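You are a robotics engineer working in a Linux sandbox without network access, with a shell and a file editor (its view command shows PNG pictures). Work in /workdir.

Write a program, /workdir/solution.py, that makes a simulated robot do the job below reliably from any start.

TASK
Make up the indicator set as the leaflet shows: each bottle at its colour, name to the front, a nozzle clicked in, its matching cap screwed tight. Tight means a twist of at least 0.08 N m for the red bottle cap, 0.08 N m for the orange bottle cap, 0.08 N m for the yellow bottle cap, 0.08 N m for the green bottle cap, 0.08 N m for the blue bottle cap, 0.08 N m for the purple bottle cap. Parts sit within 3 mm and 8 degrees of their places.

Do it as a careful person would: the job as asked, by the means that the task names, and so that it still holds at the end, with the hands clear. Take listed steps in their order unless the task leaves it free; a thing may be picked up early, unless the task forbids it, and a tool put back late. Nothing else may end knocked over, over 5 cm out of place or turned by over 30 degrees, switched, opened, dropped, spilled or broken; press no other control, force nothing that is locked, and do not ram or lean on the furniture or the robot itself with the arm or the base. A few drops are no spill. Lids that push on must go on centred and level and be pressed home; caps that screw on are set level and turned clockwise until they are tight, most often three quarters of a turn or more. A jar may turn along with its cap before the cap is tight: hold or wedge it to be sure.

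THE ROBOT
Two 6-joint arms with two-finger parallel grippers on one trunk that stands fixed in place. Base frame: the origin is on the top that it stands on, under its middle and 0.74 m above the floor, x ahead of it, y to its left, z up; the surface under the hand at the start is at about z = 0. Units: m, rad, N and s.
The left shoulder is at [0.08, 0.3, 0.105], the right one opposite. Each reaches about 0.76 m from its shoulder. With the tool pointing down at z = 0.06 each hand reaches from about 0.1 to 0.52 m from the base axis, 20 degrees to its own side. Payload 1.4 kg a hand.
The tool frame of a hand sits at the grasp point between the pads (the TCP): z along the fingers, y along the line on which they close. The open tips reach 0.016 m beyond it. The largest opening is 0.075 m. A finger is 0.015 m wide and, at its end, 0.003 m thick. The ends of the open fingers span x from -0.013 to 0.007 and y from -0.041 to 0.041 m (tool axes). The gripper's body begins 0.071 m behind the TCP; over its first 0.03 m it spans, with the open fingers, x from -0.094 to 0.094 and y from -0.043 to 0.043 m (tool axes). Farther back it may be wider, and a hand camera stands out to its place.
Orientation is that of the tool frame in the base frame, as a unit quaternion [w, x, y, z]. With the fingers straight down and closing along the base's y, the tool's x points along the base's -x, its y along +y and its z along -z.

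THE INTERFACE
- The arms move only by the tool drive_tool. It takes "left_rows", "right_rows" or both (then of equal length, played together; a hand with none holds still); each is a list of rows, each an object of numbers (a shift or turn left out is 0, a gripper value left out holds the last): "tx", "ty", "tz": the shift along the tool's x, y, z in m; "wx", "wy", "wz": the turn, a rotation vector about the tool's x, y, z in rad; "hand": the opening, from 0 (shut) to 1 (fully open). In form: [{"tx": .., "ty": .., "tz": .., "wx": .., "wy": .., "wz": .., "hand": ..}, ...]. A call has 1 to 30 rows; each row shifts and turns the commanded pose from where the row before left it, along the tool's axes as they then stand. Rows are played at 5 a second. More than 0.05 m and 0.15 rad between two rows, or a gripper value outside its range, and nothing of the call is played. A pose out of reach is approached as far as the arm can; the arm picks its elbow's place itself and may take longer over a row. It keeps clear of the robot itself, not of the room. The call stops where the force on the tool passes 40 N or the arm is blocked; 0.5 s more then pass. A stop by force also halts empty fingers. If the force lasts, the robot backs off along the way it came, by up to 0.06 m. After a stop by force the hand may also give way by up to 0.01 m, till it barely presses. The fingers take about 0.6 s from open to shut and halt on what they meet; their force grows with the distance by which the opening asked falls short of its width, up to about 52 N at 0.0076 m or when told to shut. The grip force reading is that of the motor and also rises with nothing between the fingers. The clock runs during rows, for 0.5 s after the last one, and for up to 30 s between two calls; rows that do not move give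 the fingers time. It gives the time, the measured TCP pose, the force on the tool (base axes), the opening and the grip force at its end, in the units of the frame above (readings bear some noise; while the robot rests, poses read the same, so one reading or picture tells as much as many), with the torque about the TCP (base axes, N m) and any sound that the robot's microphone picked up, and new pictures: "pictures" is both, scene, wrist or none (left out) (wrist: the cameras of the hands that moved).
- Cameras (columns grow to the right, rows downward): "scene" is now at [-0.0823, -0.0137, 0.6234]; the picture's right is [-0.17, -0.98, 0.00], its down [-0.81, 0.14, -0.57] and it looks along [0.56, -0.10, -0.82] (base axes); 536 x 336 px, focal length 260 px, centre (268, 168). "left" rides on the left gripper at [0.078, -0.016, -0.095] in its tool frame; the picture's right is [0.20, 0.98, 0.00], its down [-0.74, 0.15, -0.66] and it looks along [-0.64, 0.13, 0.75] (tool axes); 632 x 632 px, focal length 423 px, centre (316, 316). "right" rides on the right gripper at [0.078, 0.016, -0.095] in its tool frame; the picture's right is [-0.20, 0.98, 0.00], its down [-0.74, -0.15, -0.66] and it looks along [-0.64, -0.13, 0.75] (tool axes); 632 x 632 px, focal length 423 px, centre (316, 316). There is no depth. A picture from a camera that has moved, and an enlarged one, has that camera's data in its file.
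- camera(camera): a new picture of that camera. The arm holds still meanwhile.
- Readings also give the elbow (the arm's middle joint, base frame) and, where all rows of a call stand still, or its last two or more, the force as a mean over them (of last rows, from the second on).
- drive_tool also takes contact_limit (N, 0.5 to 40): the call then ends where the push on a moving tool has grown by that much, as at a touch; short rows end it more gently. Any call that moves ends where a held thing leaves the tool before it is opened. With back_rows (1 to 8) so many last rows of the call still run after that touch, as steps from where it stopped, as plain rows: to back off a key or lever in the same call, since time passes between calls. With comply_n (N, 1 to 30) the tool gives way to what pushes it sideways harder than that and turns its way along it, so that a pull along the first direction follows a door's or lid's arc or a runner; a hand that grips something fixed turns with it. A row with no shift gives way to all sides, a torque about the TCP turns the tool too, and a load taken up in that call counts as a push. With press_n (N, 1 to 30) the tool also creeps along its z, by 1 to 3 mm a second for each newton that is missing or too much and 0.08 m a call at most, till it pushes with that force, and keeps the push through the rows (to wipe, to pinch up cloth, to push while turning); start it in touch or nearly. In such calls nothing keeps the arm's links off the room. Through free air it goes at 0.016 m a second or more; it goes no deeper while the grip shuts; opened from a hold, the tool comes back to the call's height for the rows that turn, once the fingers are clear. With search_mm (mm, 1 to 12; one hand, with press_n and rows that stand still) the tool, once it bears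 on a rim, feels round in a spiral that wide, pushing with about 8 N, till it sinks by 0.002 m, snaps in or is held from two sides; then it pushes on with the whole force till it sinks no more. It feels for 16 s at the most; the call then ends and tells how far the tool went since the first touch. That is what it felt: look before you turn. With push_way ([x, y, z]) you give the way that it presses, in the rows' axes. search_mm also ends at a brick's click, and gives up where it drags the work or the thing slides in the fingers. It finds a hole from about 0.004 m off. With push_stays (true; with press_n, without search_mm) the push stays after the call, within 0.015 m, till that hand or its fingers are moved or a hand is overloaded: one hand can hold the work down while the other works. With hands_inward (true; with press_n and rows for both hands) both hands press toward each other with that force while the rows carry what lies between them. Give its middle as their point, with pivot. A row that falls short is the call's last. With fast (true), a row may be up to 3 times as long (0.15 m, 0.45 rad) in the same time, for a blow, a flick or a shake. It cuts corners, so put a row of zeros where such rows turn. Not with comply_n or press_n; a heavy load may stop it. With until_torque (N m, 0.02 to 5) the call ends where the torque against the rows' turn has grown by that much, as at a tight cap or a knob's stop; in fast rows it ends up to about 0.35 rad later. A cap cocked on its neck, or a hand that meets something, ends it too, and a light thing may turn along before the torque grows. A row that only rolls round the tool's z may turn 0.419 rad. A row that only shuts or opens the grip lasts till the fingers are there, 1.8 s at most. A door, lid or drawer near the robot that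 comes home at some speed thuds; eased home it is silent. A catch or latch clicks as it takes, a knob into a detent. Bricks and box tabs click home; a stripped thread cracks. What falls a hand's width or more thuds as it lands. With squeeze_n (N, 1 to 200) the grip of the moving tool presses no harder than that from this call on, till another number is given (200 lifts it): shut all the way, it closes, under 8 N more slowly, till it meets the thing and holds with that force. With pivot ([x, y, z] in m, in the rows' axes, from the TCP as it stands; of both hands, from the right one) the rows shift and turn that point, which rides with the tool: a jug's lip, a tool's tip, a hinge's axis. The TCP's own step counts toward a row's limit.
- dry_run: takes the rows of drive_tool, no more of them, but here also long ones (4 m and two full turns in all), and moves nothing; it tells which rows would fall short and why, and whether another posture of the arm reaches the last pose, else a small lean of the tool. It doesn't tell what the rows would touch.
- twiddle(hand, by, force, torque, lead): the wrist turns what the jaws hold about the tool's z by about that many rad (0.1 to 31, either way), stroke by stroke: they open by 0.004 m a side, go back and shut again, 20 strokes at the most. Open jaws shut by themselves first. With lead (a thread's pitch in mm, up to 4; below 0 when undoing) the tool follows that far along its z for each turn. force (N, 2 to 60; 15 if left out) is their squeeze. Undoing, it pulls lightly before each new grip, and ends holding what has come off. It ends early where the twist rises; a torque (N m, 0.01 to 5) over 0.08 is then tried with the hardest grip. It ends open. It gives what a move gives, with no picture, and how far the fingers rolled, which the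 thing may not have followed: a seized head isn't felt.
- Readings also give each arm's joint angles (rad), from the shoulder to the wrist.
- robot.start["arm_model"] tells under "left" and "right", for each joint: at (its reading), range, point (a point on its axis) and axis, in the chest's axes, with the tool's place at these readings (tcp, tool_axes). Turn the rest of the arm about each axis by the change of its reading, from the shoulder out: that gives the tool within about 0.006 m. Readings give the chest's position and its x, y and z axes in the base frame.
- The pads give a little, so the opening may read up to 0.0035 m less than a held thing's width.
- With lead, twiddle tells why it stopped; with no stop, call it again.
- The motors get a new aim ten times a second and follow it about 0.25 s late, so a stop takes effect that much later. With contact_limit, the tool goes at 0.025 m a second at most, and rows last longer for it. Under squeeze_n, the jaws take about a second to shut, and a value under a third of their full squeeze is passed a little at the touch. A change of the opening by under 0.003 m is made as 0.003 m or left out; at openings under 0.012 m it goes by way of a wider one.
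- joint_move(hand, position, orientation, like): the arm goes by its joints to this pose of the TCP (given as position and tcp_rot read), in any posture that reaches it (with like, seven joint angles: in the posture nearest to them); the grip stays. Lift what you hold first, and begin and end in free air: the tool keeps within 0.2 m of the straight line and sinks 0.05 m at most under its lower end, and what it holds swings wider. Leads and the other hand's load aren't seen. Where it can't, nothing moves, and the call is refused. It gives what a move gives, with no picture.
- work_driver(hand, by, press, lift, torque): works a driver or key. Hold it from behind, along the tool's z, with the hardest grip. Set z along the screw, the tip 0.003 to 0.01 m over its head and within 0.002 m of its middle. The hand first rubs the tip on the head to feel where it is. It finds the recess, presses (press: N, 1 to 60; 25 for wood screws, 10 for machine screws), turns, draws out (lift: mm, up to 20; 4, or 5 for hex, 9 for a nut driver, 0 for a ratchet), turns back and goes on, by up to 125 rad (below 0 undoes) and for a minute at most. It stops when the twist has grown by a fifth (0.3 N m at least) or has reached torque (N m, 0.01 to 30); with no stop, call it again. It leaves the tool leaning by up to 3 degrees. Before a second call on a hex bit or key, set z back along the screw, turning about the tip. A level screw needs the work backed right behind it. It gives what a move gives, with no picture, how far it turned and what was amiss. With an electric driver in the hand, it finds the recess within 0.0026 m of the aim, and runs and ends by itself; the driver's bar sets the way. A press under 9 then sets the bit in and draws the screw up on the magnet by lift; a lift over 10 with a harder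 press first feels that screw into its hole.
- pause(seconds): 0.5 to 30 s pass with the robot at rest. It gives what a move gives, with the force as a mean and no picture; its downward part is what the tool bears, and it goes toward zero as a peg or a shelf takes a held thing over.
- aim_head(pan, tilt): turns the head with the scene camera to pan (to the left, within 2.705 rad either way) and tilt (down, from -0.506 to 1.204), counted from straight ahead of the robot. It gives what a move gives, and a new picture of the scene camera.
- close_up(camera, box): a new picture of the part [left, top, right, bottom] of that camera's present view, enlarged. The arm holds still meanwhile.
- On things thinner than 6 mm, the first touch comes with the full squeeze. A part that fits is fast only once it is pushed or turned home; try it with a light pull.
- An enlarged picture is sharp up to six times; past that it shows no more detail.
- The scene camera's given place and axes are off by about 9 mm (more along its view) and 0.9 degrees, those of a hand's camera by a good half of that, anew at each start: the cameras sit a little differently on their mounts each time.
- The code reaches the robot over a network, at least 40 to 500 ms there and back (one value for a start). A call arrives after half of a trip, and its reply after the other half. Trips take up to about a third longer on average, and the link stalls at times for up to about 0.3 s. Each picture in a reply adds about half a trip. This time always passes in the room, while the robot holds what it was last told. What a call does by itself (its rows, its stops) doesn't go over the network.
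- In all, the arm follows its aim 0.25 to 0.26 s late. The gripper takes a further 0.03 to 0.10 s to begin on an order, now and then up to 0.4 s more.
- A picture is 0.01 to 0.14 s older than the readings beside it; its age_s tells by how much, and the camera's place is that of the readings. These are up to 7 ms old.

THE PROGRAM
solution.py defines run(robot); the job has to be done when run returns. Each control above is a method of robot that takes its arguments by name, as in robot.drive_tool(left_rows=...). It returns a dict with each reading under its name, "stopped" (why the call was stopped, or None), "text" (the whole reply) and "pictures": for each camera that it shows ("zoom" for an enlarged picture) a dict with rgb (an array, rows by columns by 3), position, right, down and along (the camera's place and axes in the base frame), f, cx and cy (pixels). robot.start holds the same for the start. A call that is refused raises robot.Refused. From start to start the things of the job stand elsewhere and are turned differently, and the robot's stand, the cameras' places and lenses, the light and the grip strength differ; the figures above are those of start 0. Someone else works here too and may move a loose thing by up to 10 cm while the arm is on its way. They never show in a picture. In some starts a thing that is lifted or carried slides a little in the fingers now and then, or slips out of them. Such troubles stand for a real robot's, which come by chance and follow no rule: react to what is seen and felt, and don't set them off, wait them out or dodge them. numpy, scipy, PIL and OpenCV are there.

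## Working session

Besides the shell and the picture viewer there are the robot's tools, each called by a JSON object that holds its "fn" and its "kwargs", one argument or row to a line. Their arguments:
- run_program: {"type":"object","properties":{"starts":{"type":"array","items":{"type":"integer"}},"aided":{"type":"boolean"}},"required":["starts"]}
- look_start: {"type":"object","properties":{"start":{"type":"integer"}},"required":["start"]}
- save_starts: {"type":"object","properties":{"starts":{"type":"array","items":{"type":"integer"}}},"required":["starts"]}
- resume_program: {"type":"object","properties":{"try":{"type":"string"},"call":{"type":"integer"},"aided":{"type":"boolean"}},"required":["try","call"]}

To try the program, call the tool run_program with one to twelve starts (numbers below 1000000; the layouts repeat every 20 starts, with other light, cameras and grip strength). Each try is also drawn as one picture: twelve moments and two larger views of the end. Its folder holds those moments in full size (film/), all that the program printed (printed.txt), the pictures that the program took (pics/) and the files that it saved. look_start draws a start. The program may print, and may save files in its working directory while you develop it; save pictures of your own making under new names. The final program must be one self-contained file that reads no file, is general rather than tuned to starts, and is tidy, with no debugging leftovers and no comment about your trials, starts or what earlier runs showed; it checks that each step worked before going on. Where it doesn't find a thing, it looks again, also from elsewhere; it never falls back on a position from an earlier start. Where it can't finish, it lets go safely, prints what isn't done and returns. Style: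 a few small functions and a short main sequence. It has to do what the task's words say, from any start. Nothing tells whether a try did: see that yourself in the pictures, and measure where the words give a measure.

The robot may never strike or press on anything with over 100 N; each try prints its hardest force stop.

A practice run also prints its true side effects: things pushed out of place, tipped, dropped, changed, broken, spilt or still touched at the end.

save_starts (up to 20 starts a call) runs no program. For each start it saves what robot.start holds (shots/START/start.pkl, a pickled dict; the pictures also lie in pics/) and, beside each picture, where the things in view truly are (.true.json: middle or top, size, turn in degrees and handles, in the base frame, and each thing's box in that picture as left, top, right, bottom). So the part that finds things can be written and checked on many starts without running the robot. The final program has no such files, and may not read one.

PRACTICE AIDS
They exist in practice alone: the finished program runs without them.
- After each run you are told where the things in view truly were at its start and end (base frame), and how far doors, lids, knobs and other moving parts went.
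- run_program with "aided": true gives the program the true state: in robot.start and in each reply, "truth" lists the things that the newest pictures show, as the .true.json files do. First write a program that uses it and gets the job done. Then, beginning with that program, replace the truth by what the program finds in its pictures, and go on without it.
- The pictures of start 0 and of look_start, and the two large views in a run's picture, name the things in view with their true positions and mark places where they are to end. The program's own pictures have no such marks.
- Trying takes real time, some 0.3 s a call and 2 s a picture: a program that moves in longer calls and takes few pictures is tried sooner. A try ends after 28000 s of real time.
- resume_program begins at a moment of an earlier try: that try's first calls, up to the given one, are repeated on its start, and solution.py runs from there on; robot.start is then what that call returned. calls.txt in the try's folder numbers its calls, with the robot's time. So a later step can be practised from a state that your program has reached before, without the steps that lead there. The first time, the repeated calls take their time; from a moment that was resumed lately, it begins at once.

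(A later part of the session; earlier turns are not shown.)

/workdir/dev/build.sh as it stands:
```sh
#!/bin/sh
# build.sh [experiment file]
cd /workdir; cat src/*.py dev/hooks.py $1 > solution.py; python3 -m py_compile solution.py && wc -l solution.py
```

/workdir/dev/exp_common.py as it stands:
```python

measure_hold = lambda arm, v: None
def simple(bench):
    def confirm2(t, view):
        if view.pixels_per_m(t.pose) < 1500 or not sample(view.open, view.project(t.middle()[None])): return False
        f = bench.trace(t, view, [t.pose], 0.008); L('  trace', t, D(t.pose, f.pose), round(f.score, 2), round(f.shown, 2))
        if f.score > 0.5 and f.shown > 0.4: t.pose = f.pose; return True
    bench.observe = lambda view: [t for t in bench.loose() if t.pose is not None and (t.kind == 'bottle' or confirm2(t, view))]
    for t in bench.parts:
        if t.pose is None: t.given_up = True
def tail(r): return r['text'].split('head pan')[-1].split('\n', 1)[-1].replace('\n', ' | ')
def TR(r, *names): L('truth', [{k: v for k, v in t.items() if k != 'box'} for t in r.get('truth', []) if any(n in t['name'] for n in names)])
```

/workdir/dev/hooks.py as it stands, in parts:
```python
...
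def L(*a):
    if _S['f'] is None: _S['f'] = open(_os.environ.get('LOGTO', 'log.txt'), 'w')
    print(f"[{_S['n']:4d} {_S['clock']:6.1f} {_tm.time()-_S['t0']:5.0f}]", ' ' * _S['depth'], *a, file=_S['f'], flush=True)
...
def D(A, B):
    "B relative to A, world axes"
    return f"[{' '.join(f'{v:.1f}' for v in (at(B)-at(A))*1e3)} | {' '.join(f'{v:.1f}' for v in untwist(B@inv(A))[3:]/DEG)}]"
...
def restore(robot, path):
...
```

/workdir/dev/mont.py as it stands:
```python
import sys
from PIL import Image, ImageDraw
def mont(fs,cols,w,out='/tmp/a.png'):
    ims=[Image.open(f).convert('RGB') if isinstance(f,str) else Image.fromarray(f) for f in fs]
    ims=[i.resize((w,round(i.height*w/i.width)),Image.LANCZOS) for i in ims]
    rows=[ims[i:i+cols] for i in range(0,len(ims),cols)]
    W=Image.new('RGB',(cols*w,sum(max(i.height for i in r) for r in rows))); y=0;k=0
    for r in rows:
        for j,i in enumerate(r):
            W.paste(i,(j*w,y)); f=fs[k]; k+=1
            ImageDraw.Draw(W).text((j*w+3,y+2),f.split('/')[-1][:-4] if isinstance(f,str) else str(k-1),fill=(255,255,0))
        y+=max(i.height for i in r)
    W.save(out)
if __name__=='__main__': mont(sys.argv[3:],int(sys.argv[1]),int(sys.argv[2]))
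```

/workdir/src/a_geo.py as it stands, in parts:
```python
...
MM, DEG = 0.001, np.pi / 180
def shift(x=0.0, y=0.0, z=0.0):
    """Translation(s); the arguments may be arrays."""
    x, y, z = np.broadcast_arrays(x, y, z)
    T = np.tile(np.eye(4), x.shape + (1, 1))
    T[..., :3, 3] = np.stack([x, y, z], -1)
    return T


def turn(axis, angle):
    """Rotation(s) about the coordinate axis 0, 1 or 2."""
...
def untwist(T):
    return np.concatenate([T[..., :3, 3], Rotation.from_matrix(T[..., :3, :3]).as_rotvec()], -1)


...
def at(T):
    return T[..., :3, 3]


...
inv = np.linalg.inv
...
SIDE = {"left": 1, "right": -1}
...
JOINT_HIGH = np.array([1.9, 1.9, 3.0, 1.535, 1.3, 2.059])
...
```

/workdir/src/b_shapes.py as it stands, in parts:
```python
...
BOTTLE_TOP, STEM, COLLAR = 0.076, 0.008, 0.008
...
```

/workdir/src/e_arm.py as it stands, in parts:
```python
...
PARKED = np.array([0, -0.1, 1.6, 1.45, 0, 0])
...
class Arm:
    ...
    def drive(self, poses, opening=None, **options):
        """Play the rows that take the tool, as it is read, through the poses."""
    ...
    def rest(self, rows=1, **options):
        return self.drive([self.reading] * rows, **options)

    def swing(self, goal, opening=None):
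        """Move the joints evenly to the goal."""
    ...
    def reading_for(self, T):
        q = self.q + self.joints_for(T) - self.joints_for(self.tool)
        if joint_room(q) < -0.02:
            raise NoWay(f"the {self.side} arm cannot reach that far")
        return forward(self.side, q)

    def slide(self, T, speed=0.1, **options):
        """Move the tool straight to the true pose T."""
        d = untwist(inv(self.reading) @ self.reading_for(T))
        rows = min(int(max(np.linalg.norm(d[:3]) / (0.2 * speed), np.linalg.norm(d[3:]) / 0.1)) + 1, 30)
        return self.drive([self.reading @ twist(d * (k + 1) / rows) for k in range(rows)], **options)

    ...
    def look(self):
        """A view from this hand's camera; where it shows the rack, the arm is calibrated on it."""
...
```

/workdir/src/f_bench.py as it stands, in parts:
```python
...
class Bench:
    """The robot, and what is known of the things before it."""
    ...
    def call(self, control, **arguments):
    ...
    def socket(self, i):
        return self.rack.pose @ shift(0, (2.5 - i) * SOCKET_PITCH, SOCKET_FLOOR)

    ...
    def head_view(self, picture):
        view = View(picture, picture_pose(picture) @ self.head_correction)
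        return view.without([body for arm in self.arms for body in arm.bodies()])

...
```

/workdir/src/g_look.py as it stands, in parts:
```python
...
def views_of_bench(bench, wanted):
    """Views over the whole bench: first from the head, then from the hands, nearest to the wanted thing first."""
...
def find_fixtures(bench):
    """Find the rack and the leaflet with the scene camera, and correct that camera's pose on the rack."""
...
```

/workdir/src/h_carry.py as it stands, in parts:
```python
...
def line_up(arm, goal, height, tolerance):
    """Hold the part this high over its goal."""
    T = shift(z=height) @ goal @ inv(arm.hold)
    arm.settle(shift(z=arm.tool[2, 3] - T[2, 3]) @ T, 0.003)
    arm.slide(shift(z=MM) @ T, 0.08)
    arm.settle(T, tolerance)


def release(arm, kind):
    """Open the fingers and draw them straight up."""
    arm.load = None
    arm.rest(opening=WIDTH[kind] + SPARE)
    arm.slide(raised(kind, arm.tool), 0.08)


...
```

{"fn": "resume_program", "kwargs": {
  "try": "010_start5",
  "call": 211,
  "aided": true
}}

```text
start 5: the program ran to its end; ended at 461 s after 48 calls; force stops 0; side effects: dr cap red is still touched; picture: runs/011_start5/film.png
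truly, at the start (base frame, m): red dropper bottle middle [0.453, 0.331, 0.038], turned -72.0 degrees; orange dropper bottle middle [0.194, 0.173, 0.038], turned -63.0 degrees; yellow dropper bottle middle [0.303, 0.449, 0.038], turned -76.0 degrees; green dropper bottle middle [0.216, 0.347, 0.038], turned -49.0 degrees; blue dropper bottle middle [0.376, 0.157, 0.038], turned -85.0 degrees; purple dropper bottle middle [0.418, 0.236, 0.038], turned -66.0 degrees; red bottle cap middle [0.27, -0.391, 0.02], turned -61.0 degrees; orange bottle cap middle [0.496, -0.278, 0.013], turned -120.0 degrees; yellow bottle cap middle [0.205, -0.29, 0.02], turned -110.0 degrees; green bottle cap middle [0.4, -0.37, 0.02], turned -82.0 degrees; blue bottle cap middle [0.252, -0.332, 0.02], turned -69.0 degrees; dropper nozzle middle [0.41, -0.168, 0.007], turned -123.0 degrees; purple bottle cap middle [0.353, -0.251, 0.013], turned 97.0 degrees; nozzle block middle [0.417, -0.017, 0.008], turned -89.0 degrees; leaflet middle [0.584, 0.053, 0.133], turned -99.0 degrees; blue test lead middle [0.25, -0.684, 0.003]
truly, at the end (base frame, m): red dropper bottle middle [0.28, 0.133, 0.043], turned -92.0 degrees; orange dropper bottle middle [0.28, 0.075, 0.043], turned -90.0 degrees; yellow dropper bottle middle [0.28, 0.017, 0.043], turned -90.0 degrees; green dropper bottle middle [0.216, 0.347, 0.038], turned -49.0 degrees; blue dropper bottle middle [0.376, 0.157, 0.038], turned -85.0 degrees; purple dropper bottle middle [0.418, 0.236, 0.038], turned -66.0 degrees; red bottle cap middle [0.28, 0.133, 0.089], turned 25.0 degrees; orange bottle cap middle [0.496, -0.278, 0.013], turned -120.0 degrees; yellow bottle cap middle [0.205, -0.29, 0.02], turned -110.0 degrees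; green bottle cap middle [0.4, -0.37, 0.02], turned -82.0 degrees; blue bottle cap middle [0.252, -0.332, 0.02], turned -69.0 degrees; dropper nozzle middle [0.41, -0.168, 0.007], turned -123.0 degrees; purple bottle cap middle [0.353, -0.251, 0.013], turned 97.0 degrees; nozzle block middle [0.417, -0.017, 0.008], turned -89.0 degrees; leaflet middle [0.584, 0.053, 0.133], turned -99.0 degrees
calls 259 clock 460.5 real 203 cpu 2
```

```bash
cd /workdir && grep -v "call drive_tool left {'until_torque': 0.15, 'pictures': 'wrist'}.*stop: None" runs/011_start5/log.txt | cut -c1-380
```

```text
[ 211    0.0    43]  release
[ 213  361.7    46]  range [(0, -34, 18, np.float64(0.2)), (15, -48, 18, np.float64(0.2)), (30, -61, 18, np.float64(0.2)), (45, -75, 19, np.float64(0.2)), (60, -90, 19, np.float64(0.2)), (75, -105, 13, np.float64(0.2)), (205, 108, 10, np.float64(0.3)), (220, 92, 19, np.float64(0.2)), (235, 77, 19, np.float64(0.2)), (250, 63, 18, np.float64(0.2)), (265, 49, 18, np.float64(0.2)),
[ 213  361.7    46]  a0 80.0 span 234.99999999999997
[ 214  365.6    49]  travel right 1 [ 0. -6. 92. 83.  0.  0.] [1.9 2.3 2.4 | -0.4 0.1 0.2] cpu 0.0
[ 215  368.6    52]  travel left 2 [ -29.   -2.  102.   81.   -2. -110.] [-0.5 1.0 1.7 | -0.2 -0.2 -0.1] cpu 0.0
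[ 216  369.6    54]  calib left 27 jump [-0.7 -0.8 0.0 | -0.1 0.1 -0.0] resid [-0.5 -0.7 0.1 | -0.1 0.1 -0.0] sd [0.74 0.76 0.82 0.32 0.32 0.2 ]
[ 217  371.1    55]  settle 1 [-1.2 1.0 1.7 | -0.2 0.0 -0.0] -> [-1.3 -0.3 -0.3 | 0.1 0.3 -0.1]
[ 221  375.9    59]  settle 3 [1.0 -1.8 1.9 | -0.1 0.0 -0.0] -> [0.0 0.3 -0.6 | -0.1 -0.2 0.3]
[ 221  375.9    59]  SNAP round
[ 222  378.1    61]  call drive_tool left {'squeeze_n': 15} tool (271.7,128.7,98.1 h-100 l179.8) w24.5 F [-0.6, -0.3, -0.7] g 9.7 stop: None {}
[ 223  379.6    65]  call drive_tool left {'press_n': 2, 'pictures': 'wrist'} tool (271.8,128.6,97.9 h-100 l179.9) w24.5 F [0.3, 1.0, 4.0] g 10.1 stop: None {}
[ 223  379.6    65]  gripped [0.2 1.5 -0.6 | -0.0 -0.1 0.1] cap ([0.281, 0.133, 0.094], 27.0, 0) bottle ([0.281, 0.133, 0.043], -90.0, 0)
[ 224  382.2    70]  turned to 59 [1.2 0.9 -0.8 | -0.5 -0.5 1.2] [-0.4, -0.2, 2.8] [-0.02, 0.07, 0.04] cap ([0.279, 0.133, 0.094], -31.0, 1) bottle ([0.28, 0.133, 0.043], -91.0, 1) None
[ 225  384.8    76]  turned to 117 [0.6 -2.0 -1.0 | -0.3 -0.4 -0.4] [1.3, -1.1, 2.5] [-0.03, 0.06, 0.02] cap ([0.279, 0.133, 0.094], -91.0, 1) bottle ([0.28, 0.133, 0.043], -92.0, 1) None
[ 226  387.4    82]  turned to 176 [-0.2 -1.9 -1.1 | -0.6 0.5 0.1] [-1.5, 0.2, 3.0] [-0.04, 0.02, 0.07] cap ([0.28, 0.134, 0.093], -149.0, 1) bottle ([0.28, 0.133, 0.043], -92.0, 1) None
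[ 227  390.0    88]  turned to 235 [-0.8 -0.5 -1.5 | 0.2 -0.0 -0.2] [-0.3, -1.5, 4.7] [-0.02, 0.03, 0.03] cap ([0.281, 0.133, 0.093], 152.0, 1) bottle ([0.28, 0.133, 0.043], -92.0, 1) None
[ 230  393.6    92]  settle 2 [-1.8 2.7 -3.0 | 1.2 0.1 -0.3] -> [0.8 0.5 -1.0 | 0.2 0.1 0.0]
[ 231  400.5    98]  back [1.7 -2.0 2.4 | -0.3 -0.6 -0.0]
[ 232  401.5    99]  settle 1 [1.7 -2.0 2.4 | -0.3 -0.6 -0.0] -> [-0.6 0.4 0.0 | -0.2 0.1 0.1]
[ 233  403.7   101]  call drive_tool left {'squeeze_n': 15} tool (271.0,127.4,96.8 h-100 l179.7) w23.9 F [1.4, 0.0, -0.2] g 15.2 stop: None {}
[ 234  405.2   105]  call drive_tool left {'press_n': 2, 'pictures': 'wrist'} tool (271.2,127.5,96.6 h-100 l179.8) w23.9 F [0.9, 0.2, 3.7] g 15.5 stop: None {}
[ 234  405.2   105]  gripped [-0.4 0.3 -0.4 | -0.2 0.1 0.1] cap ([0.28, 0.133, 0.093], 152.0, 0) bottle ([0.28, 0.133, 0.043], -92.0, 0)
[ 235  407.8   111]  turned to 59 [-0.5 0.7 -2.5 | -0.5 0.2 1.2] [-1.0, 0.6, 1.4] [0.07, 0.01, 0.06] cap ([0.28, 0.134, 0.092], 94.0, 1) bottle ([0.28, 0.133, 0.043], -92.0, 1) None
[ 236  410.4   117]  turned to 117 [-0.1 -0.4 -2.6 | -0.2 0.1 -0.2] [-0.4, 0.2, 2.4] [0.02, 0.03, 0.03] cap ([0.28, 0.134, 0.092], 34.0, 1) bottle ([0.28, 0.133, 0.043], -92.0, 1) None
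[ 237  413.0   124]  turned to 176 [-0.1 -1.2 -2.7 | 0.1 -0.1 -0.1] [-0.2, -0.9, 3.5] [-0.06, 0.02, 0.03] cap ([0.28, 0.133, 0.091], -24.0, 0) bottle ([0.28, 0.133, 0.043], -92.0, 0) None
[ 238  415.7   130]  turned to 235 [0.2 -0.2 -2.9 | 0.2 0.1 0.0] [-0.3, -0.2, 4.2] [-0.01, 0.02, 0.04] cap ([0.28, 0.133, 0.091], -83.0, 0) bottle ([0.28, 0.133, 0.043], -92.0, 0) None
[ 239  417.1   132]  settle 0 [-0.1 -0.3 -0.7 | 0.1 0.0 -0.4] -> [-0.1 -0.3 -0.7 | 0.1 0.0 -0.4]
[ 240  423.9   137]  back [1.6 0.9 -3.6 | 0.8 -0.0 -0.8]
[ 243  427.1   140]  settle 3 [1.6 0.9 -3.6 | 0.8 -0.0 -0.8] -> [-0.3 0.2 0.5 | -0.1 -0.0 0.1]
[ 244  429.3   143]  call drive_tool left {'squeeze_n': 15} tool (271.7,126.7,96.6 h-101 l179.8) w23.9 F [0.7, -1.0, -0.1] g 15.7 stop: None {}
[ 245  430.8   147]  call drive_tool left {'press_n': 2, 'pictures': 'wrist'} tool (271.7,126.7,96.4 h-101 l179.7) w23.9 F [0.3, 0.2, 4.2] g 15.8 stop: None {}
[ 245  430.8   147]  gripped [0.1 -0.5 1.1 | -0.3 0.0 -0.2] cap ([0.281, 0.133, 0.091], -83.0, 1) bottle ([0.28, 0.133, 0.043], -92.0, 1)
[ 246  433.4   154]  turned to 59 [-0.1 0.0 -2.8 | -0.8 0.0 1.3] [0.4, -0.6, 2.5] [0.0, 0.06, 0.02] cap ([0.28, 0.133, 0.09], -140.0, 0) bottle ([0.28, 0.133, 0.043], -92.0, 0) None
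[ 247  436.0   160]  turned to 117 [-0.2 -0.6 -2.9 | -0.2 -0.1 -0.4] [-0.7, -1.0, 2.1] [-0.08, 0.05, 0.04] cap ([0.279, 0.133, 0.09], 159.0, 1) bottle ([0.28, 0.133, 0.043], -92.0, 1) None
[ 248  438.6   167]  turned to 176 [0.7 -0.7 -3.0 | -0.1 0.3 0.1] [0.0, -2.2, 5.6] [0.0, 0.09, 0.06] cap ([0.28, 0.133, 0.089], 101.0, 0) bottle ([0.28, 0.133, 0.043], -92.0, 0) None
[ 249  441.2   176]  turned to 235 [0.2 -0.3 -3.2 | 0.3 -0.3 0.1] [-0.7, -0.5, 3.9] [-0.03, 0.08, 0.07] cap ([0.28, 0.133, 0.089], 42.0, 0) bottle ([0.28, 0.133, 0.043], -92.0, 0) None
[ 252  444.6   180]  settle 2 [-1.3 2.3 -4.1 | 1.1 0.0 -0.1] -> [0.3 -0.1 -0.9 | 0.1 -0.1 -0.3]
[ 253  451.5   187]  back [2.4 -1.8 1.7 | -0.5 -0.0 0.1]
[ 256  454.6   190]  settle 3 [2.4 -1.8 1.7 | -0.5 -0.0 0.1] -> [0.2 0.7 0.3 | -0.0 -0.1 0.1]
[ 257  456.8   193]  call drive_tool left {'squeeze_n': 15} tool (272.1,127.3,95.4 h-100 l179.8) w24.2 F [0.2, 0.3, -0.4] g 15.5 stop: None {}
[ 258  458.3   197]  call drive_tool left {'press_n': 2, 'pictures': 'wrist'} tool (272.1,127.1,95.0 h-100 l179.8) w24.2 F [0.5, 0.0, 4.5] g 15.3 stop: None {}
[ 258  458.3   197]  gripped [0.5 -0.1 0.1 | 0.2 -0.0 0.2] cap ([0.281, 0.133, 0.089], 43.0, 1) bottle ([0.28, 0.133, 0.043], -92.0, 1)
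[ 259  460.5   203]  call drive_tool left {'until_torque': 0.15, 'pictures': 'wrist'} tool (270.5,126.5,95.0 h-120 l179.7) w24.2 F [0.8, 0.1, -0.4] g 15.5 stop: stopped in row 4 (left hand): the torque grew by the amount asked; the commanded pose is now the measured one {'stopped in row 4 (left hand)': 'the torque grew by the amount asked; the commanded pose is now the measured
[ 259  460.5   203]  turned to 59 [-0.4 -1.3 -3.5 | -0.2 -0.3 39.2] [0.8, 0.1, -0.4] [-0.03, 0.01, 0.0] cap ([0.28, 0.133, 0.089], 25.0, 0) bottle ([0.28, 0.133, 0.043], -92.0, 0) None
[ 259  460.5   203]  SNAP tight
[ 259  460.5   203]  END
```

```bash
cd /workdir && cat > /tmp/e.py <<'E'
def experiment(robot):
    bench = restore(robot, '/workdir/runs/011_start5/snap_tight.pkl'); simple(bench)
    arm = bench.arms[0]; s = arm.side
    C = shift(*at(arm.tool @ shift(-0.001, 0, 0.009)))
    T0 = arm.tool
    pose = lambda a: C @ turn(2, -a) @ inv(C) @ T0
    def tr(r):
        t = {t['name']: t for t in r.get('truth', [])}; c, b = t.get('red bottle cap'), t.get('red dropper bottle')
        return f"cap {c and (c['centre'], c['yaw'], c['tilt'])} bottle {b and (b['centre'], b['yaw'], b['tilt'])}"
    def step(a, b):
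        A, B = arm.reading_for(pose(a)), arm.reading_for(pose(b))
        r = arm.drive([arm.reading @ inv(A) @ B] * 4, pictures='wrist')
        L('cmd', round(b / DEG), 'is', round(-untwist(arm.tool @ inv(T0))[5] / DEG, 1), r[s + '_mean force'], r[s + '_ft_torque'], 'g', r[s + '_grip_force'], r[s + '_gripper_width'], tr(r), r.get('heard'), r['stopped'])
    a = 0
    for squeeze, n in ((15, 7), (25, 5), (40, 5), (200, 5)):
        arm.rest(opening=0, squeeze_n=squeeze)
        for _ in range(n):
            step(a, a + 6 * DEG); a += 6 * DEG
E
cat dev/exp_common.py /tmp/e.py > dev/exp7.py; sh dev/build.sh dev/exp7.py
```

```text
1423 solution.py
```

{"fn": "resume_program", "kwargs": {
  "try": "011_start5",
  "call": 259,
  "aided": true
}}

```text
start 5: the program ran to its end; ended at 506 s after 26 calls; force stops 0; side effects: dr cap red is still touched; picture: runs/012_start5/film.png
truly, at the start (base frame, m): red dropper bottle middle [0.453, 0.331, 0.038], turned -72.0 degrees; orange dropper bottle middle [0.194, 0.173, 0.038], turned -63.0 degrees; yellow dropper bottle middle [0.303, 0.449, 0.038], turned -76.0 degrees; green dropper bottle middle [0.216, 0.347, 0.038], turned -49.0 degrees; blue dropper bottle middle [0.376, 0.157, 0.038], turned -85.0 degrees; purple dropper bottle middle [0.418, 0.236, 0.038], turned -66.0 degrees; red bottle cap middle [0.27, -0.391, 0.02], turned -61.0 degrees; orange bottle cap middle [0.496, -0.278, 0.013], turned -120.0 degrees; yellow bottle cap middle [0.205, -0.29, 0.02], turned -110.0 degrees; green bottle cap middle [0.4, -0.37, 0.02], turned -82.0 degrees; blue bottle cap middle [0.252, -0.332, 0.02], turned -69.0 degrees; dropper nozzle middle [0.41, -0.168, 0.007], turned -123.0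 degrees; purple bottle cap middle [0.353, -0.251, 0.013], turned 97.0 degrees; nozzle block middle [0.417, -0.017, 0.008], turned -89.0 degrees; leaflet middle [0.584, 0.053, 0.133], turned -99.0 degrees; blue test lead middle [0.25, -0.684, 0.003]
truly, at the end (base frame, m): red dropper bottle middle [0.28, 0.133, 0.043], turned -93.0 degrees; orange dropper bottle middle [0.28, 0.075, 0.043], turned -90.0 degrees; yellow dropper bottle middle [0.28, 0.017, 0.043], turned -90.0 degrees; green dropper bottle middle [0.216, 0.347, 0.038], turned -49.0 degrees; blue dropper bottle middle [0.376, 0.157, 0.038], turned -85.0 degrees; purple dropper bottle middle [0.418, 0.236, 0.038], turned -66.0 degrees; red bottle cap middle [0.28, 0.134, 0.089], turned 23.0 degrees; orange bottle cap middle [0.496, -0.278, 0.013], turned -120.0 degrees; yellow bottle cap middle [0.205, -0.29, 0.02], turned -110.0 degrees; dropper nozzle middle [0.417, -0.039, 0.024], turned -89.0 degrees; green bottle cap middle [0.4, -0.37, 0.02], turned -82.0 degrees; dropper nozzle middle [0.418, -0.084, 0.024], turned -89.0 degrees; blue bottle cap middle [0.252, -0.332, 0.02], turned -69.0 degrees; dropper nozzle middle [0.41, -0.168, 0.007], turned -123.0 degrees; purple bottle cap middle [0.353, -0.251, 0.013], turned 97.0 degrees; nozzle block middle [0.417, -0.017, 0.008], turned -89.0 degrees
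calls 285 clock 506.0 real 244 cpu 1
```

```bash
cd /workdir && cut -c1-250 runs/012_start5/log.txt
```

```text
[ 260  461.7   150]  call drive_tool left {'squeeze_n': 15} tool (270.4,126.6,94.9 h-120 l179.7) w24.2 F [0.7, 0.0, 0.7] g 15.3 stop: None {}
[ 261  463.3   154]  cmd 6 is 4.4 [-0.64, 0.69, 0.1] [-0.01, 0.05, 0.2] g 15.8 0.0242 cap ([0.28, 0.133, 0.089], 24.0, 0) bottle ([0.28, 0.133, 0.043], -93.0, 0) None None
[ 262  465.1   157]  cmd 12 is 10.3 [-0.5, 1.13, 0.26] [0.0, 0.05, 0.16] g 15.6 0.0242 cap ([0.279, 0.133, 0.089], 24.0, 1) bottle ([0.28, 0.133, 0.043], -93.0, 1) None None
[ 263  466.9   161]  cmd 18 is 16.4 [0.0, 0.29, 0.21] [0.04, 0.02, 0.09] g 14.5 0.0239 cap ([0.279, 0.133, 0.089], 24.0, 1) bottle ([0.28, 0.133, 0.043], -92.0, 1) None None
[ 264  468.8   166]  cmd 24 is 21.8 [-0.41, 0.05, 0.29] [0.05, 0.04, 0.25] g 13.2 0.0236 cap ([0.279, 0.133, 0.089], 24.0, 1) bottle ([0.28, 0.133, 0.043], -93.0, 1) None None
[ 265  470.6   170]  cmd 30 is 27.5 [-0.5, 0.93, -0.15] [0.01, 0.03, 0.21] g 14.1 0.0239 cap ([0.279, 0.133, 0.089], 24.0, 1) bottle ([0.28, 0.133, 0.043], -93.0, 1) None None
[ 266  472.4   174]  cmd 36 is 33.8 [-1.33, 0.84, 0.06] [0.04, 0.04, 0.2] g 15.7 0.0242 cap ([0.28, 0.133, 0.089], 24.0, 0) bottle ([0.28, 0.133, 0.043], -93.0, 0) None None
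[ 267  474.2   178]  cmd 42 is 40.0 [-0.61, 0.25, 0.22] [0.02, 0.03, 0.15] g 15.8 0.0242 cap ([0.28, 0.133, 0.089], 24.0, 0) bottle ([0.28, 0.133, 0.043], -93.0, 0) None None
[ 268  475.9   180]  call drive_tool left {'squeeze_n': 25} tool (269.5,127.6,95.3 h-160 l179.5) w23.9 F [-1.1, 0.2, -0.2] g 21.4 stop: None {}
[ 269  477.6   184]  cmd 48 is 46.2 [-0.22, 0.26, 0.69] [0.05, 0.03, 0.21] g 26.2 0.0236 cap ([0.279, 0.133, 0.089], 24.0, 1) bottle ([0.28, 0.133, 0.043], -93.0, 0) None None
[ 270  479.4   188]  cmd 54 is 50.9 [-0.36, 0.46, 0.37] [0.06, 0.02, 0.38] g 25.8 0.0236 cap ([0.279, 0.134, 0.089], 23.0, 1) bottle ([0.28, 0.133, 0.043], -93.0, 1) None None
[ 271  481.2   192]  cmd 60 is 56.3 [-0.22, 0.21, 0.74] [0.06, 0.04, 0.51] g 25.5 0.0236 cap ([0.279, 0.133, 0.089], 23.0, 1) bottle ([0.28, 0.133, 0.043], -93.0, 1) None None
[ 272  483.1   196]  cmd 66 is 63.2 [-0.39, 0.32, 0.81] [0.04, 0.03, 0.35] g 28.2 0.0239 cap ([0.28, 0.134, 0.089], 23.0, 1) bottle ([0.28, 0.133, 0.043], -93.0, 1) None None
[ 273  484.8   200]  cmd 72 is 69.2 [-0.68, 0.3, 0.28] [0.06, 0.06, 0.31] g 27.9 0.0239 cap ([0.28, 0.134, 0.089], 24.0, 1) bottle ([0.28, 0.133, 0.043], -93.0, 1) None None
[ 274  486.5   202]  call drive_tool left {'squeeze_n': 40} tool (269.7,128.1,95.5 h170 l179.4) w23.9 F [-0.3, -0.3, 0.5] g 32.7 stop: None {}
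[ 275  488.2   205]  cmd 78 is 75.5 [-0.56, 0.05, 1.09] [0.07, -0.02, 0.21] g 31.0 0.0236 cap ([0.28, 0.134, 0.089], 24.0, 1) bottle ([0.28, 0.133, 0.043], -93.0, 0) None None
[ 276  490.0   209]  cmd 84 is 81.1 [-0.14, -0.25, 0.9] [0.02, 0.02, 0.33] g 31.2 0.0236 cap ([0.28, 0.134, 0.089], 23.0, 1) bottle ([0.28, 0.133, 0.043], -93.0, 1) None None
[ 277  491.8   214]  cmd 90 is 86.2 [-0.44, -0.11, 0.38] [0.03, 0.04, 0.47] g 30.6 0.0236 cap ([0.28, 0.134, 0.089], 23.0, 1) bottle ([0.28, 0.133, 0.043], -93.0, 1) None None
[ 278  493.6   218]  cmd 96 is 92.3 [0.01, -0.42, 0.65] [0.02, -0.03, 0.43] g 32.1 0.0239 cap ([0.28, 0.134, 0.089], 23.0, 1) bottle ([0.28, 0.133, 0.043], -93.0, 1) None None
[ 279  495.4   222]  cmd 102 is 99.0 [-0.31, -0.21, 0.48] [0.01, -0.02, 0.31] g 33.0 0.0239 cap ([0.28, 0.134, 0.089], 23.0, 1) bottle ([0.28, 0.133, 0.043], -93.0, 0) None None
[ 280  497.1   224]  call drive_tool left {'squeeze_n': 200} tool (271.2,128.1,95.6 h141 l179.2) w23.6 F [-0.1, 0.1, 0.1] g 53.9 stop: None {}
[ 281  498.8   228]  cmd 108 is 104.5 [-0.2, -0.22, 1.25] [0.02, -0.03, 0.38] g 53.1 0.0236 cap ([0.28, 0.134, 0.089], 23.0, 0) bottle ([0.28, 0.133, 0.043], -93.0, 0) None None
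[ 282  500.6   232]  cmd 114 is 110.5 [0.07, -0.71, 1.52] [0.03, -0.02, 0.35] g 50.7 0.0232 cap ([0.28, 0.134, 0.089], 23.0, 1) bottle ([0.28, 0.133, 0.043], -93.0, 0) None None
[ 283  502.4   236]  cmd 120 is 115.0 [0.21, -0.65, 1.88] [0.06, 0.02, 0.6] g 50.9 0.0232 cap ([0.28, 0.134, 0.089], 23.0, 1) bottle ([0.28, 0.133, 0.043], -93.0, 1) None None
[ 284  504.2   240]  cmd 126 is 120.8 [0.8, -1.35, 2.26] [0.03, 0.05, 0.72] g 53.4 0.0236 cap ([0.28, 0.134, 0.089], 23.0, 0) bottle ([0.28, 0.133, 0.043], -93.0, 0) None None
[ 285  506.0   244]  cmd 132 is 127.1 [0.24, -0.88, 1.77] [-0.01, 0.0, 0.61] g 53.9 0.0239 cap ([0.28, 0.134, 0.089], 23.0, 0) bottle ([0.28, 0.133, 0.043], -93.0, 0) None None
[ 285  506.0   244]  END
```

```bash
cd /workdir && python3 - <<'E'
s=open('dev/exp7.py').read()
s=s[:s.index('    a = 0\n')]+'''    def step(a, b, pic=None):
        A, B = arm.reading_for(pose(a)), arm.reading_for(pose(b))
        r = arm.drive([arm.reading @ inv(A) @ B] * 2, **({'pictures': 'wrist'} if pic else {}))
        L('cmd', round(b / DEG), 'is', round(-untwist(arm.tool @ inv(T0))[5] / DEG, 1), r[s + '_ft_torque'], tr(r) if pic else '', r.get('heard'), r['stopped'])
    arm.rest(opening=0, squeeze_n=30)
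    for torque in (0.3, 0.5):
        a = -untwist(arm.tool @ inv(T0))[5]
        for k in range(12):
            step(a, a - 1.5 * DEG, k % 4 == 3); a -= 1.5 * DEG
        r = arm.drive([arm.reading_for(pose(a + k * 0.06)) for k in range(1, 16)], until_torque=torque, pictures='wrist')
        L('retight', round(-untwist(arm.tool @ inv(T0))[5] / DEG, 1), r[s + '_ft_torque'], tr(r), r['stopped'])
    a = -untwist(arm.tool @ inv(T0))[5]
    for k in range(12):
        step(a, a - 1.5 * DEG, k % 4 == 3); a -= 1.5 * DEG
'''
open('dev/exp8.py','w').write(s)
E
sh dev/build.sh dev/exp8.py
```

```text
1432 solution.py
```

{"fn": "resume_program", "kwargs": {
  "try": "011_start5",
  "call": 259,
  "aided": true
}}

```text
start 5: the program ran to its end; ended at 517 s after 39 calls; force stops 0; side effects: dr cap red is still touched; picture: runs/013_start5/film.png
truly, at the start (base frame, m): red dropper bottle middle [0.453, 0.331, 0.038], turned -72.0 degrees; orange dropper bottle middle [0.194, 0.173, 0.038], turned -63.0 degrees; yellow dropper bottle middle [0.303, 0.449, 0.038], turned -76.0 degrees; green dropper bottle middle [0.216, 0.347, 0.038], turned -49.0 degrees; blue dropper bottle middle [0.376, 0.157, 0.038], turned -85.0 degrees; purple dropper bottle middle [0.418, 0.236, 0.038], turned -66.0 degrees; red bottle cap middle [0.27, -0.391, 0.02], turned -61.0 degrees; orange bottle cap middle [0.496, -0.278, 0.013], turned -120.0 degrees; yellow bottle cap middle [0.205, -0.29, 0.02], turned -110.0 degrees; green bottle cap middle [0.4, -0.37, 0.02], turned -82.0 degrees; blue bottle cap middle [0.252, -0.332, 0.02], turned -69.0 degrees; dropper nozzle middle [0.41, -0.168, 0.007], turned -123.0 degrees; purple bottle cap middle [0.353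, -0.251, 0.013], turned 97.0 degrees; nozzle block middle [0.417, -0.017, 0.008], turned -89.0 degrees; leaflet middle [0.584, 0.053, 0.133], turned -99.0 degrees; blue test lead middle [0.25, -0.684, 0.003]
truly, at the end (base frame, m): red dropper bottle middle [0.279, 0.133, 0.043], turned -88.0 degrees; orange dropper bottle middle [0.28, 0.075, 0.043], turned -90.0 degrees; yellow dropper bottle middle [0.28, 0.017, 0.043], turned -90.0 degrees; green dropper bottle middle [0.216, 0.347, 0.038], turned -49.0 degrees; blue dropper bottle middle [0.376, 0.157, 0.038], turned -85.0 degrees; purple dropper bottle middle [0.418, 0.236, 0.038], turned -66.0 degrees; red bottle cap middle [0.279, 0.133, 0.089], turned 36.0 degrees; orange bottle cap middle [0.496, -0.278, 0.013], turned -120.0 degrees; yellow bottle cap middle [0.205, -0.29, 0.02], turned -110.0 degrees; green bottle cap middle [0.4, -0.37, 0.02], turned -82.0 degrees; blue bottle cap middle [0.252, -0.332, 0.02], turned -69.0 degrees; dropper nozzle middle [0.41, -0.168, 0.007], turned -123.0 degrees; purple bottle cap middle [0.353, -0.251, 0.013], turned 97.0 degrees; nozzle block middle [0.417, -0.017, 0.008], turned -89.0 degrees; leaflet middle [0.584, 0.053, 0.133], turned -99.0 degrees
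calls 298 clock 516.8 real 116 cpu 1
```

```bash
cd /workdir && cut -c1-200 runs/013_start5/log.txt
```

```text
[ 260  462.2     7]  call drive_tool left {'squeeze_n': 30} tool (270.5,126.8,94.9 h-120 l179.7) w23.9 F [0.5, 0.1, 0.3] g 26.3 stop: None {}
[ 261  463.4     9]  cmd -1 is -1.3 [-0.02, -0.01, -0.01]  None None
[ 262  464.7    11]  cmd -3 is -2.7 [0.03, -0.02, -0.02]  None None
[ 263  465.9    13]  cmd -4 is -4.0 [-0.02, -0.05, -0.03]  None None
[ 264  467.2    16]  cmd -6 is -5.1 [0.0, 0.03, -0.16] cap ([0.28, 0.133, 0.089], 30.0, 0) bottle ([0.28, 0.133, 0.043], -87.0, 0) None None
[ 265  468.6    19]  cmd -7 is -6.6 [-0.04, -0.01, -0.15]  None None
[ 266  469.8    22]  cmd -9 is -8.2 [-0.03, -0.02, -0.13]  None None
[ 267  471.1    24]  cmd -10 is -9.7 [-0.02, 0.04, -0.13]  None None
[ 268  472.3    27]  cmd -12 is -11.1 [0.0, 0.01, -0.16] cap ([0.28, 0.133, 0.089], 35.0, 0) bottle ([0.28, 0.133, 0.043], -87.0, 0) None None
[ 269  473.7    30]  cmd -13 is -12.8 [-0.05, 0.02, -0.15]  None None
[ 270  475.0    32]  cmd -15 is -14.0 [0.02, -0.01, -0.13]  None None
[ 271  476.2    34]  cmd -16 is -15.9 [-0.04, -0.01, -0.15]  None None
[ 272  477.4    38]  cmd -18 is -17.1 [-0.01, -0.05, -0.12] cap ([0.28, 0.133, 0.089], 41.0, 0) bottle ([0.28, 0.133, 0.043], -87.0, 0) None None
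[ 273  480.7    45]  call drive_tool left {'until_torque': 0.3, 'pictures': 'wrist'} tool (270.0,126.6,95.1 h-121 l179.4) w23.9 F [1.0, 0.2, -0.4] g 26.6 stop: stopped in row 7 (left hand): the torque
[ 273  480.7    45]  retight 0.9 [-0.04, -0.04, -0.03] cap ([0.28, 0.133, 0.089], 24.0, 0) bottle ([0.28, 0.133, 0.043], -92.0, 0) stopped in row 7 (left hand): the torque grew by the amount asked; th
[ 274  482.1    47]  cmd -1 is 0.0 [0.01, -0.02, -0.01]  None None
[ 275  483.3    49]  cmd -2 is -1.7 [-0.03, 0.03, 0.0]  None None
[ 276  484.5    52]  cmd -4 is -2.9 [0.0, 0.01, 0.01]  None None
[ 277  485.8    55]  cmd -5 is -4.0 [-0.05, -0.03, -0.12] cap ([0.28, 0.132, 0.089], 29.0, 1) bottle ([0.28, 0.133, 0.043], -87.0, 0) None None
[ 278  487.2    58]  cmd -7 is -5.3 [-0.06, 0.02, -0.11]  None None
[ 279  488.5    61]  cmd -8 is -6.8 [0.01, 0.02, -0.19]  None None
[ 280  489.7    64]  cmd -10 is -8.5 [-0.02, 0.05, -0.13]  None None
[ 281  490.9    67]  cmd -11 is -10.0 [-0.03, 0.0, -0.17] cap ([0.28, 0.132, 0.089], 35.0, 1) bottle ([0.28, 0.133, 0.043], -87.0, 1) None None
[ 282  492.4    70]  cmd -13 is -11.2 [-0.01, 0.0, -0.15]  None None
[ 283  493.6    71]  cmd -14 is -12.9 [-0.01, 0.01, -0.12]  None None
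[ 284  494.9    74]  cmd -16 is -14.5 [-0.02, 0.03, -0.13]  None None
[ 285  496.1    77]  cmd -17 is -16.0 [0.0, 0.04, -0.12] cap ([0.28, 0.133, 0.089], 41.0, 0) bottle ([0.28, 0.133, 0.043], -87.0, 0) None None
[ 286  501.3    88]  call drive_tool left {'until_torque': 0.5, 'pictures': 'wrist'} tool (269.9,127.5,95.2 h-150 l179.5) w23.9 F [0.1, 0.1, 0.4] g 27.4 stop: None {}
[ 286  501.3    88]  retight 30.1 [0.04, 0.08, 0.36] cap ([0.279, 0.133, 0.089], 23.0, 1) bottle ([0.28, 0.133, 0.043], -93.0, 1) None
[ 287  502.7    90]  cmd 29 is 30.1 [0.0, 0.03, 0.25]  None None
[ 288  504.0    92]  cmd 27 is 29.6 [0.05, 0.0, 0.15]  None None
[ 289  505.2    94]  cmd 26 is 29.1 [0.02, 0.02, -0.04]  None None
[ 290  506.4    97]  cmd 24 is 27.6 [0.01, -0.02, -0.01] cap ([0.279, 0.133, 0.089], 26.0, 1) bottle ([0.279, 0.133, 0.043], -91.0, 1) None None
[ 291  507.9    99]  cmd 23 is 26.6 [0.04, -0.02, -0.03]  None None
[ 292  509.1   101]  cmd 21 is 25.4 [0.06, -0.02, -0.02]  None None
[ 293  510.4   103]  cmd 20 is 24.3 [0.06, 0.01, -0.09]  None None
[ 294  511.6   106]  cmd 18 is 23.3 [0.03, 0.04, -0.17] cap ([0.279, 0.133, 0.089], 30.0, 1) bottle ([0.28, 0.133, 0.043], -88.0, 1) None None
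[ 295  513.0   109]  cmd 17 is 21.7 [0.0, 0.06, -0.15]  None None
[ 296  514.2   111]  cmd 15 is 20.3 [0.03, 0.03, -0.2]  None None
[ 297  515.6   113]  cmd 14 is 18.4 [0.0, 0.06, -0.12]  None None
[ 298  516.8   116]  cmd 12 is 16.8 [0.03, 0.06, -0.15] cap ([0.279, 0.133, 0.089], 36.0, 1) bottle ([0.279, 0.133, 0.043], -88.0, 1) None None
[ 298  516.8   116]  END
```

```bash
cd /workdir && cat > /tmp/e.py <<'E'
def experiment(robot):
    bench = restore(robot, '/workdir/runs/009_start5/snap_above.pkl'); simple(bench)
    arm = bench.arms[0]; s = arm.side; nozzle = arm.load
    goal = shift(*at(bench.socket(0) @ shift(z=BOTTLE_TOP - STEM)) - at(nozzle.pose)) @ nozzle.pose
    def tr(r): return [(t['name'][:10], t['centre'], t['yaw'], t['tilt']) for t in r.get('truth', []) if 'red dropper' in t['name'] or 'nozzle' in t['name'] and t['centre'][2] > 0.05]
    aim = shift(*OFF) @ goal
    line_up(arm, aim, STEM + 0.004, 0.0008)
    r = arm.slide(shift(z=-0.002) @ aim @ inv(arm.hold), 0.02, contact_limit=4, pictures='wrist'); L('foot', D(goal, nozzle.pose), tr(r))
    r = arm.rest(2, press_n=20, search_mm=5, pictures='wrist'); L('foot', D(goal, nozzle.pose), tail(r), tr(r))
    r = arm.rest(4, press_n=1); L('foot', D(goal, nozzle.pose), tail(r))
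    r = arm.rest(4, press_n=1); L('foot', D(goal, nozzle.pose), tail(r))
    release(arm, 'nozzle'); r = arm.rest(pictures='wrist'); L(tr(r))
E
(echo "OFF=(0.003,0,0)"; cat dev/exp_common.py /tmp/e.py) > dev/exp9.py; sh dev/build.sh dev/exp9.py
```

```text
1418 solution.py
```

{"fn": "resume_program", "kwargs": {
  "try": "009_start5",
  "call": 172,
  "aided": true
}}

```text
start 5: the program ran to its end; ended at 311 s after 12 calls; force stops 0; side effects: none; picture: runs/014_start5/film.png
truly, at the start (base frame, m): red dropper bottle middle [0.453, 0.331, 0.038], turned -72.0 degrees; orange dropper bottle middle [0.194, 0.173, 0.038], turned -63.0 degrees; yellow dropper bottle middle [0.303, 0.449, 0.038], turned -76.0 degrees; green dropper bottle middle [0.216, 0.347, 0.038], turned -49.0 degrees; blue dropper bottle middle [0.376, 0.157, 0.038], turned -85.0 degrees; purple dropper bottle middle [0.418, 0.236, 0.038], turned -66.0 degrees; red bottle cap middle [0.27, -0.391, 0.02], turned -61.0 degrees; orange bottle cap middle [0.496, -0.278, 0.013], turned -120.0 degrees; yellow bottle cap middle [0.205, -0.29, 0.02], turned -110.0 degrees; green bottle cap middle [0.4, -0.37, 0.02], turned -82.0 degrees; blue bottle cap middle [0.252, -0.332, 0.02], turned -69.0 degrees; dropper nozzle middle [0.41, -0.168, 0.007], turned -123.0 degrees; purple bottle cap middle [0.353, -0.251, 0.013], turned 97.0 degrees; nozzle block middle [0.417, -0.017, 0.008], turned -89.0 degrees; leaflet middle [0.584, 0.053, 0.133], turned -99.0 degrees; blue test lead middle [0.25, -0.684, 0.003]
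truly, at the end (base frame, m): red dropper bottle middle [0.28, 0.133, 0.043], turned -90.0 degrees; orange dropper bottle middle [0.28, 0.075, 0.043], turned -90.0 degrees; yellow dropper bottle middle [0.28, 0.017, 0.043], turned -90.0 degrees; green dropper bottle middle [0.216, 0.347, 0.038], turned -49.0 degrees; blue dropper bottle middle [0.376, 0.157, 0.038], turned -85.0 degrees; purple dropper bottle middle [0.418, 0.236, 0.038], turned -66.0 degrees; dropper nozzle middle [0.279, 0.133, 0.088], turned -150.0 degrees; red bottle cap middle [0.27, -0.391, 0.02], turned -61.0 degrees; dropper nozzle middle [0.416, 0.051, 0.024], turned -89.0 degrees; orange bottle cap middle [0.496, -0.278, 0.013], turned -120.0 degrees; yellow bottle cap middle [0.205, -0.29, 0.02], turned -110.0 degrees; green bottle cap middle [0.4, -0.37, 0.02], turned -82.0 degrees; dropper nozzle middle [0.418, -0.084, 0.024], turned -89.0 degrees; blue bottle cap middle [0.252, -0.332, 0.02], turned -69.0 degrees; dropper nozzle middle [0.41, -0.168, 0.007], turned -123.0 degrees; purple bottle cap middle [0.353, -0.251, 0.013], turned 97.0 degrees
calls 184 clock 310.2 real 64 cpu 1
```

```bash
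cd /workdir && cut -c1-520 runs/014_start5/log.txt
```

```text
[ 172    0.0    31]  line_up
[ 173  291.0    33]   settle 1 [-3.1 -0.1 0.0 | -0.0 -0.0 -0.0] -> [-2.1 0.2 -0.1 | -0.0 -0.0 0.1]
[ 177  295.2    40]   settle 3 [0.2 0.8 -0.3 | -0.0 -0.0 0.2] -> [0.6 -0.2 0.1 | 0.1 0.1 0.0]
[ 178  296.6    43]  call drive_tool left {'contact_limit': 4, 'pictures': 'wrist'} tool (272.4,128.7,108.5 h149 l179.4) w13.6 F [0.3, -0.4, 0.7] g 33.8 stop: stopped in row 3 (left hand): the force on the tool changed by as much as was asked; the commanded pose now lies on the row's line, as far along as the tool got {'stopped in row 3 (left hand)': "the force on the tool changed by as much as was asked; the commanded pose now lies on the row's line, as far along as the tool got"}
[ 178  296.6    43]  foot [0.3 0.5 9.7 | 0.0 0.6 0.1] [('red droppe', [0.28, 0.133, 0.043], -90.0, 0), ('dropper no', [0.28, 0.133, 0.095], -150.0, 0)]
[ 179  303.1    54]  call drive_tool left {'press_n': 20, 'search_mm': 5, 'pictures': 'wrist'} tool (270.4,129.4,102.2 h149 l179.0) w13.6 F [0.6, 0.8, 0.9] g 34.1 stop: stopped in row 2 (left hand): it sank and bears again, or is held from two sides; the commanded pose is now the measured one {'the left tool went since the first touch': [-0.0015, 0.0009, -0.006], 'heard': 'snap', 'stopped in row 2 (left hand)': 'it sank and bears again, or is held from two sides; the commanded pose is now the measured one'}
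[ 179  303.1    54]  foot [-1.3 0.9 3.4 | -0.8 -0.4 0.0] heard: snap | stopped in row 2 (left hand): it sank and bears again, or is held from two sides; the commanded pose is now the measured one [('red droppe', [0.279, 0.134, 0.043], -90.0, 1), ('dropper no', [0.278, 0.134, 0.089], -150.0, 1)]
[ 180  304.9    56]  call drive_tool left {'press_n': 1} tool (270.7,129.3,102.0 h149 l178.9) w13.6 F [-0.3, -0.4, 1.6] g 33.5 stop: None {}
[ 180  304.9    56]  foot [-0.9 0.8 3.2 | -0.8 -0.5 0.0] , tilt: [0.075, 0.925]
[ 181  306.5    59]  call drive_tool left {'press_n': 1} tool (270.8,129.2,102.0 h149 l178.9) w13.6 F [1.3, -0.1, 0.8] g 33.9 stop: None {}
[ 181  306.5    59]  foot [-0.8 0.7 3.2 | -0.8 -0.5 0.0] , tilt: [0.075, 0.925]
[ 181  306.5    59]  release
[ 184  310.2    64]  [('red droppe', [0.28, 0.133, 0.043], -90.0, 0), ('dropper no', [0.279, 0.133, 0.088], -150.0, 1)]
[ 184  310.2    64]  END
```

```bash
cd /workdir && grep -E "settle|squeeze|trace" runs/009_start5/log.txt | head -8 | cut -c1-200; cat > /tmp/s.py <<'E'
exec(open('/workdir/dev/lib.py').read())
fs=[sorted(glob.glob('/workdir/runs/008_start5/pics/*left.png'),key=lambda f:int(f.split('/')[-1].split('_')[0]))[-1]]+sorted(glob.glob('/workdir/runs/009_start5/pics/*left.png'),key=lambda f:int(f.split('/')[-1].split('_')[0]))[-10:-8]
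print(fs)
mont([np.array(Image.open(f).convert('RGB'))[220:330,275:385] for f in fs],3,420)
E
python3 /tmp/s.py
```

```text
[ 157  270.2     6]     trace nozzle [-0.8 0.9 0.0 | 0.0 0.0 -0.4] 0.96 1.0
[ 157  270.2     6]     trace nozzle [-1.0 0.7 0.0 | 0.0 0.0 -0.5] 1.0 1.0
[ 157  270.2     6]     trace nozzle [-1.4 0.8 0.0 | 0.0 0.0 -1.0] 0.96 1.0
[ 157  270.2     6]   settle 0 [-1.3 1.0 0.4 | 0.3 0.2 0.2] -> [-1.3 1.0 0.4 | 0.3 0.2 0.2]
[ 162  276.1    13]   settle 4 [1.7 -0.4 3.5 | 0.2 -0.2 0.4] -> [0.3 0.2 0.0 | -0.0 0.1 0.1]
[ 163  277.7    15]   call drive_tool left {'squeeze_n': 35} tool (405.8,88.6,36.2 h-150 l179.8) w13.6 F [1.0, -0.8, 0.5] g 34.4 stop: None {}
[ 167  284.4    26]   settle 1 [2.6 -1.6 0.0 | -0.3 -0.4 0.7] -> [-0.1 0.6 0.6 | 0.0 0.2 -0.2]
[ 171  288.8    31]   settle 3 [-1.4 1.1 1.2 | 0.2 0.1 -0.2] -> [0.6 -0.4 0.0 | -0.1 -0.1 -0.1]
['/workdir/runs/008_start5/pics/201_left.png', '/workdir/runs/009_start5/pics/201_left.png', '/workdir/runs/009_start5/pics/207_left.png']
```

View /tmp/a.png

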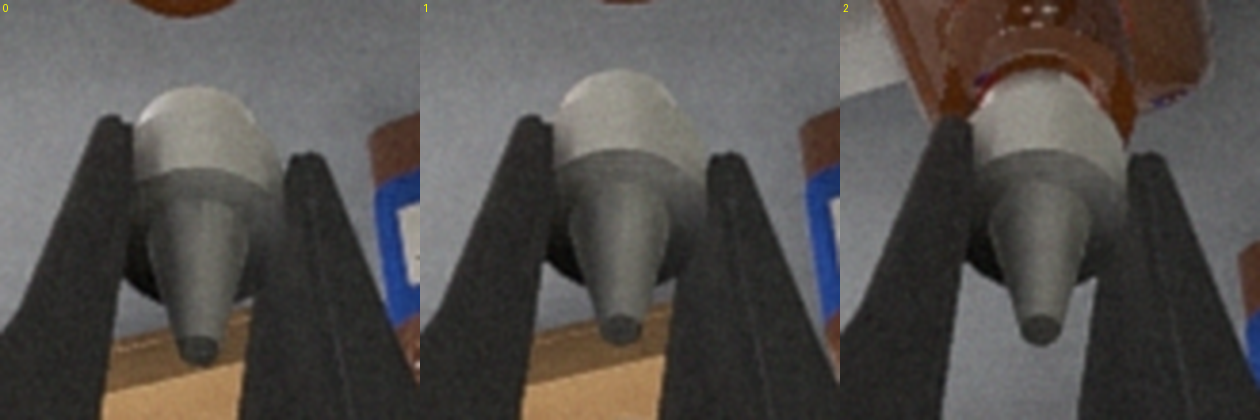

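```bash
cd /workdir && cat > dev/exp10.py <<'E'

def experiment(robot):
    bench = Bench(robot); find_fixtures(bench)
    for arm in bench.arms:
        arm.swing(np.minimum(arm.q + [0, -0.1, 0, 0.1, 0, 0], JOINT_HIGH - 0.05)); arm.swing(PARKED)
    views = views_of_bench(bench, None)
    for _ in range(6): next(views)
    for arm in bench.arms: arm.look()
    for arm in bench.arms: arm.swing(PARKED + [-0.6 * SIDE[arm.side], -0.15, -0.1, 0.2, 0, 0]) if arm.side == 'left' else arm.swing(PARKED + [-0.7, -0.15, -0.1, 0.2, 0, 0])
    bench.head_view(bench.call('camera', camera='scene')['pictures']['scene'])
    for arm in bench.arms: arm.swing(PARKED + [0.7, -0.15, -0.1, 0.2, 0, 0])
    bench.head_view(bench.call('camera', camera='scene')['pictures']['scene'])
E
sh dev/build.sh dev/exp10.py
```

```text
1405 solution.py
```

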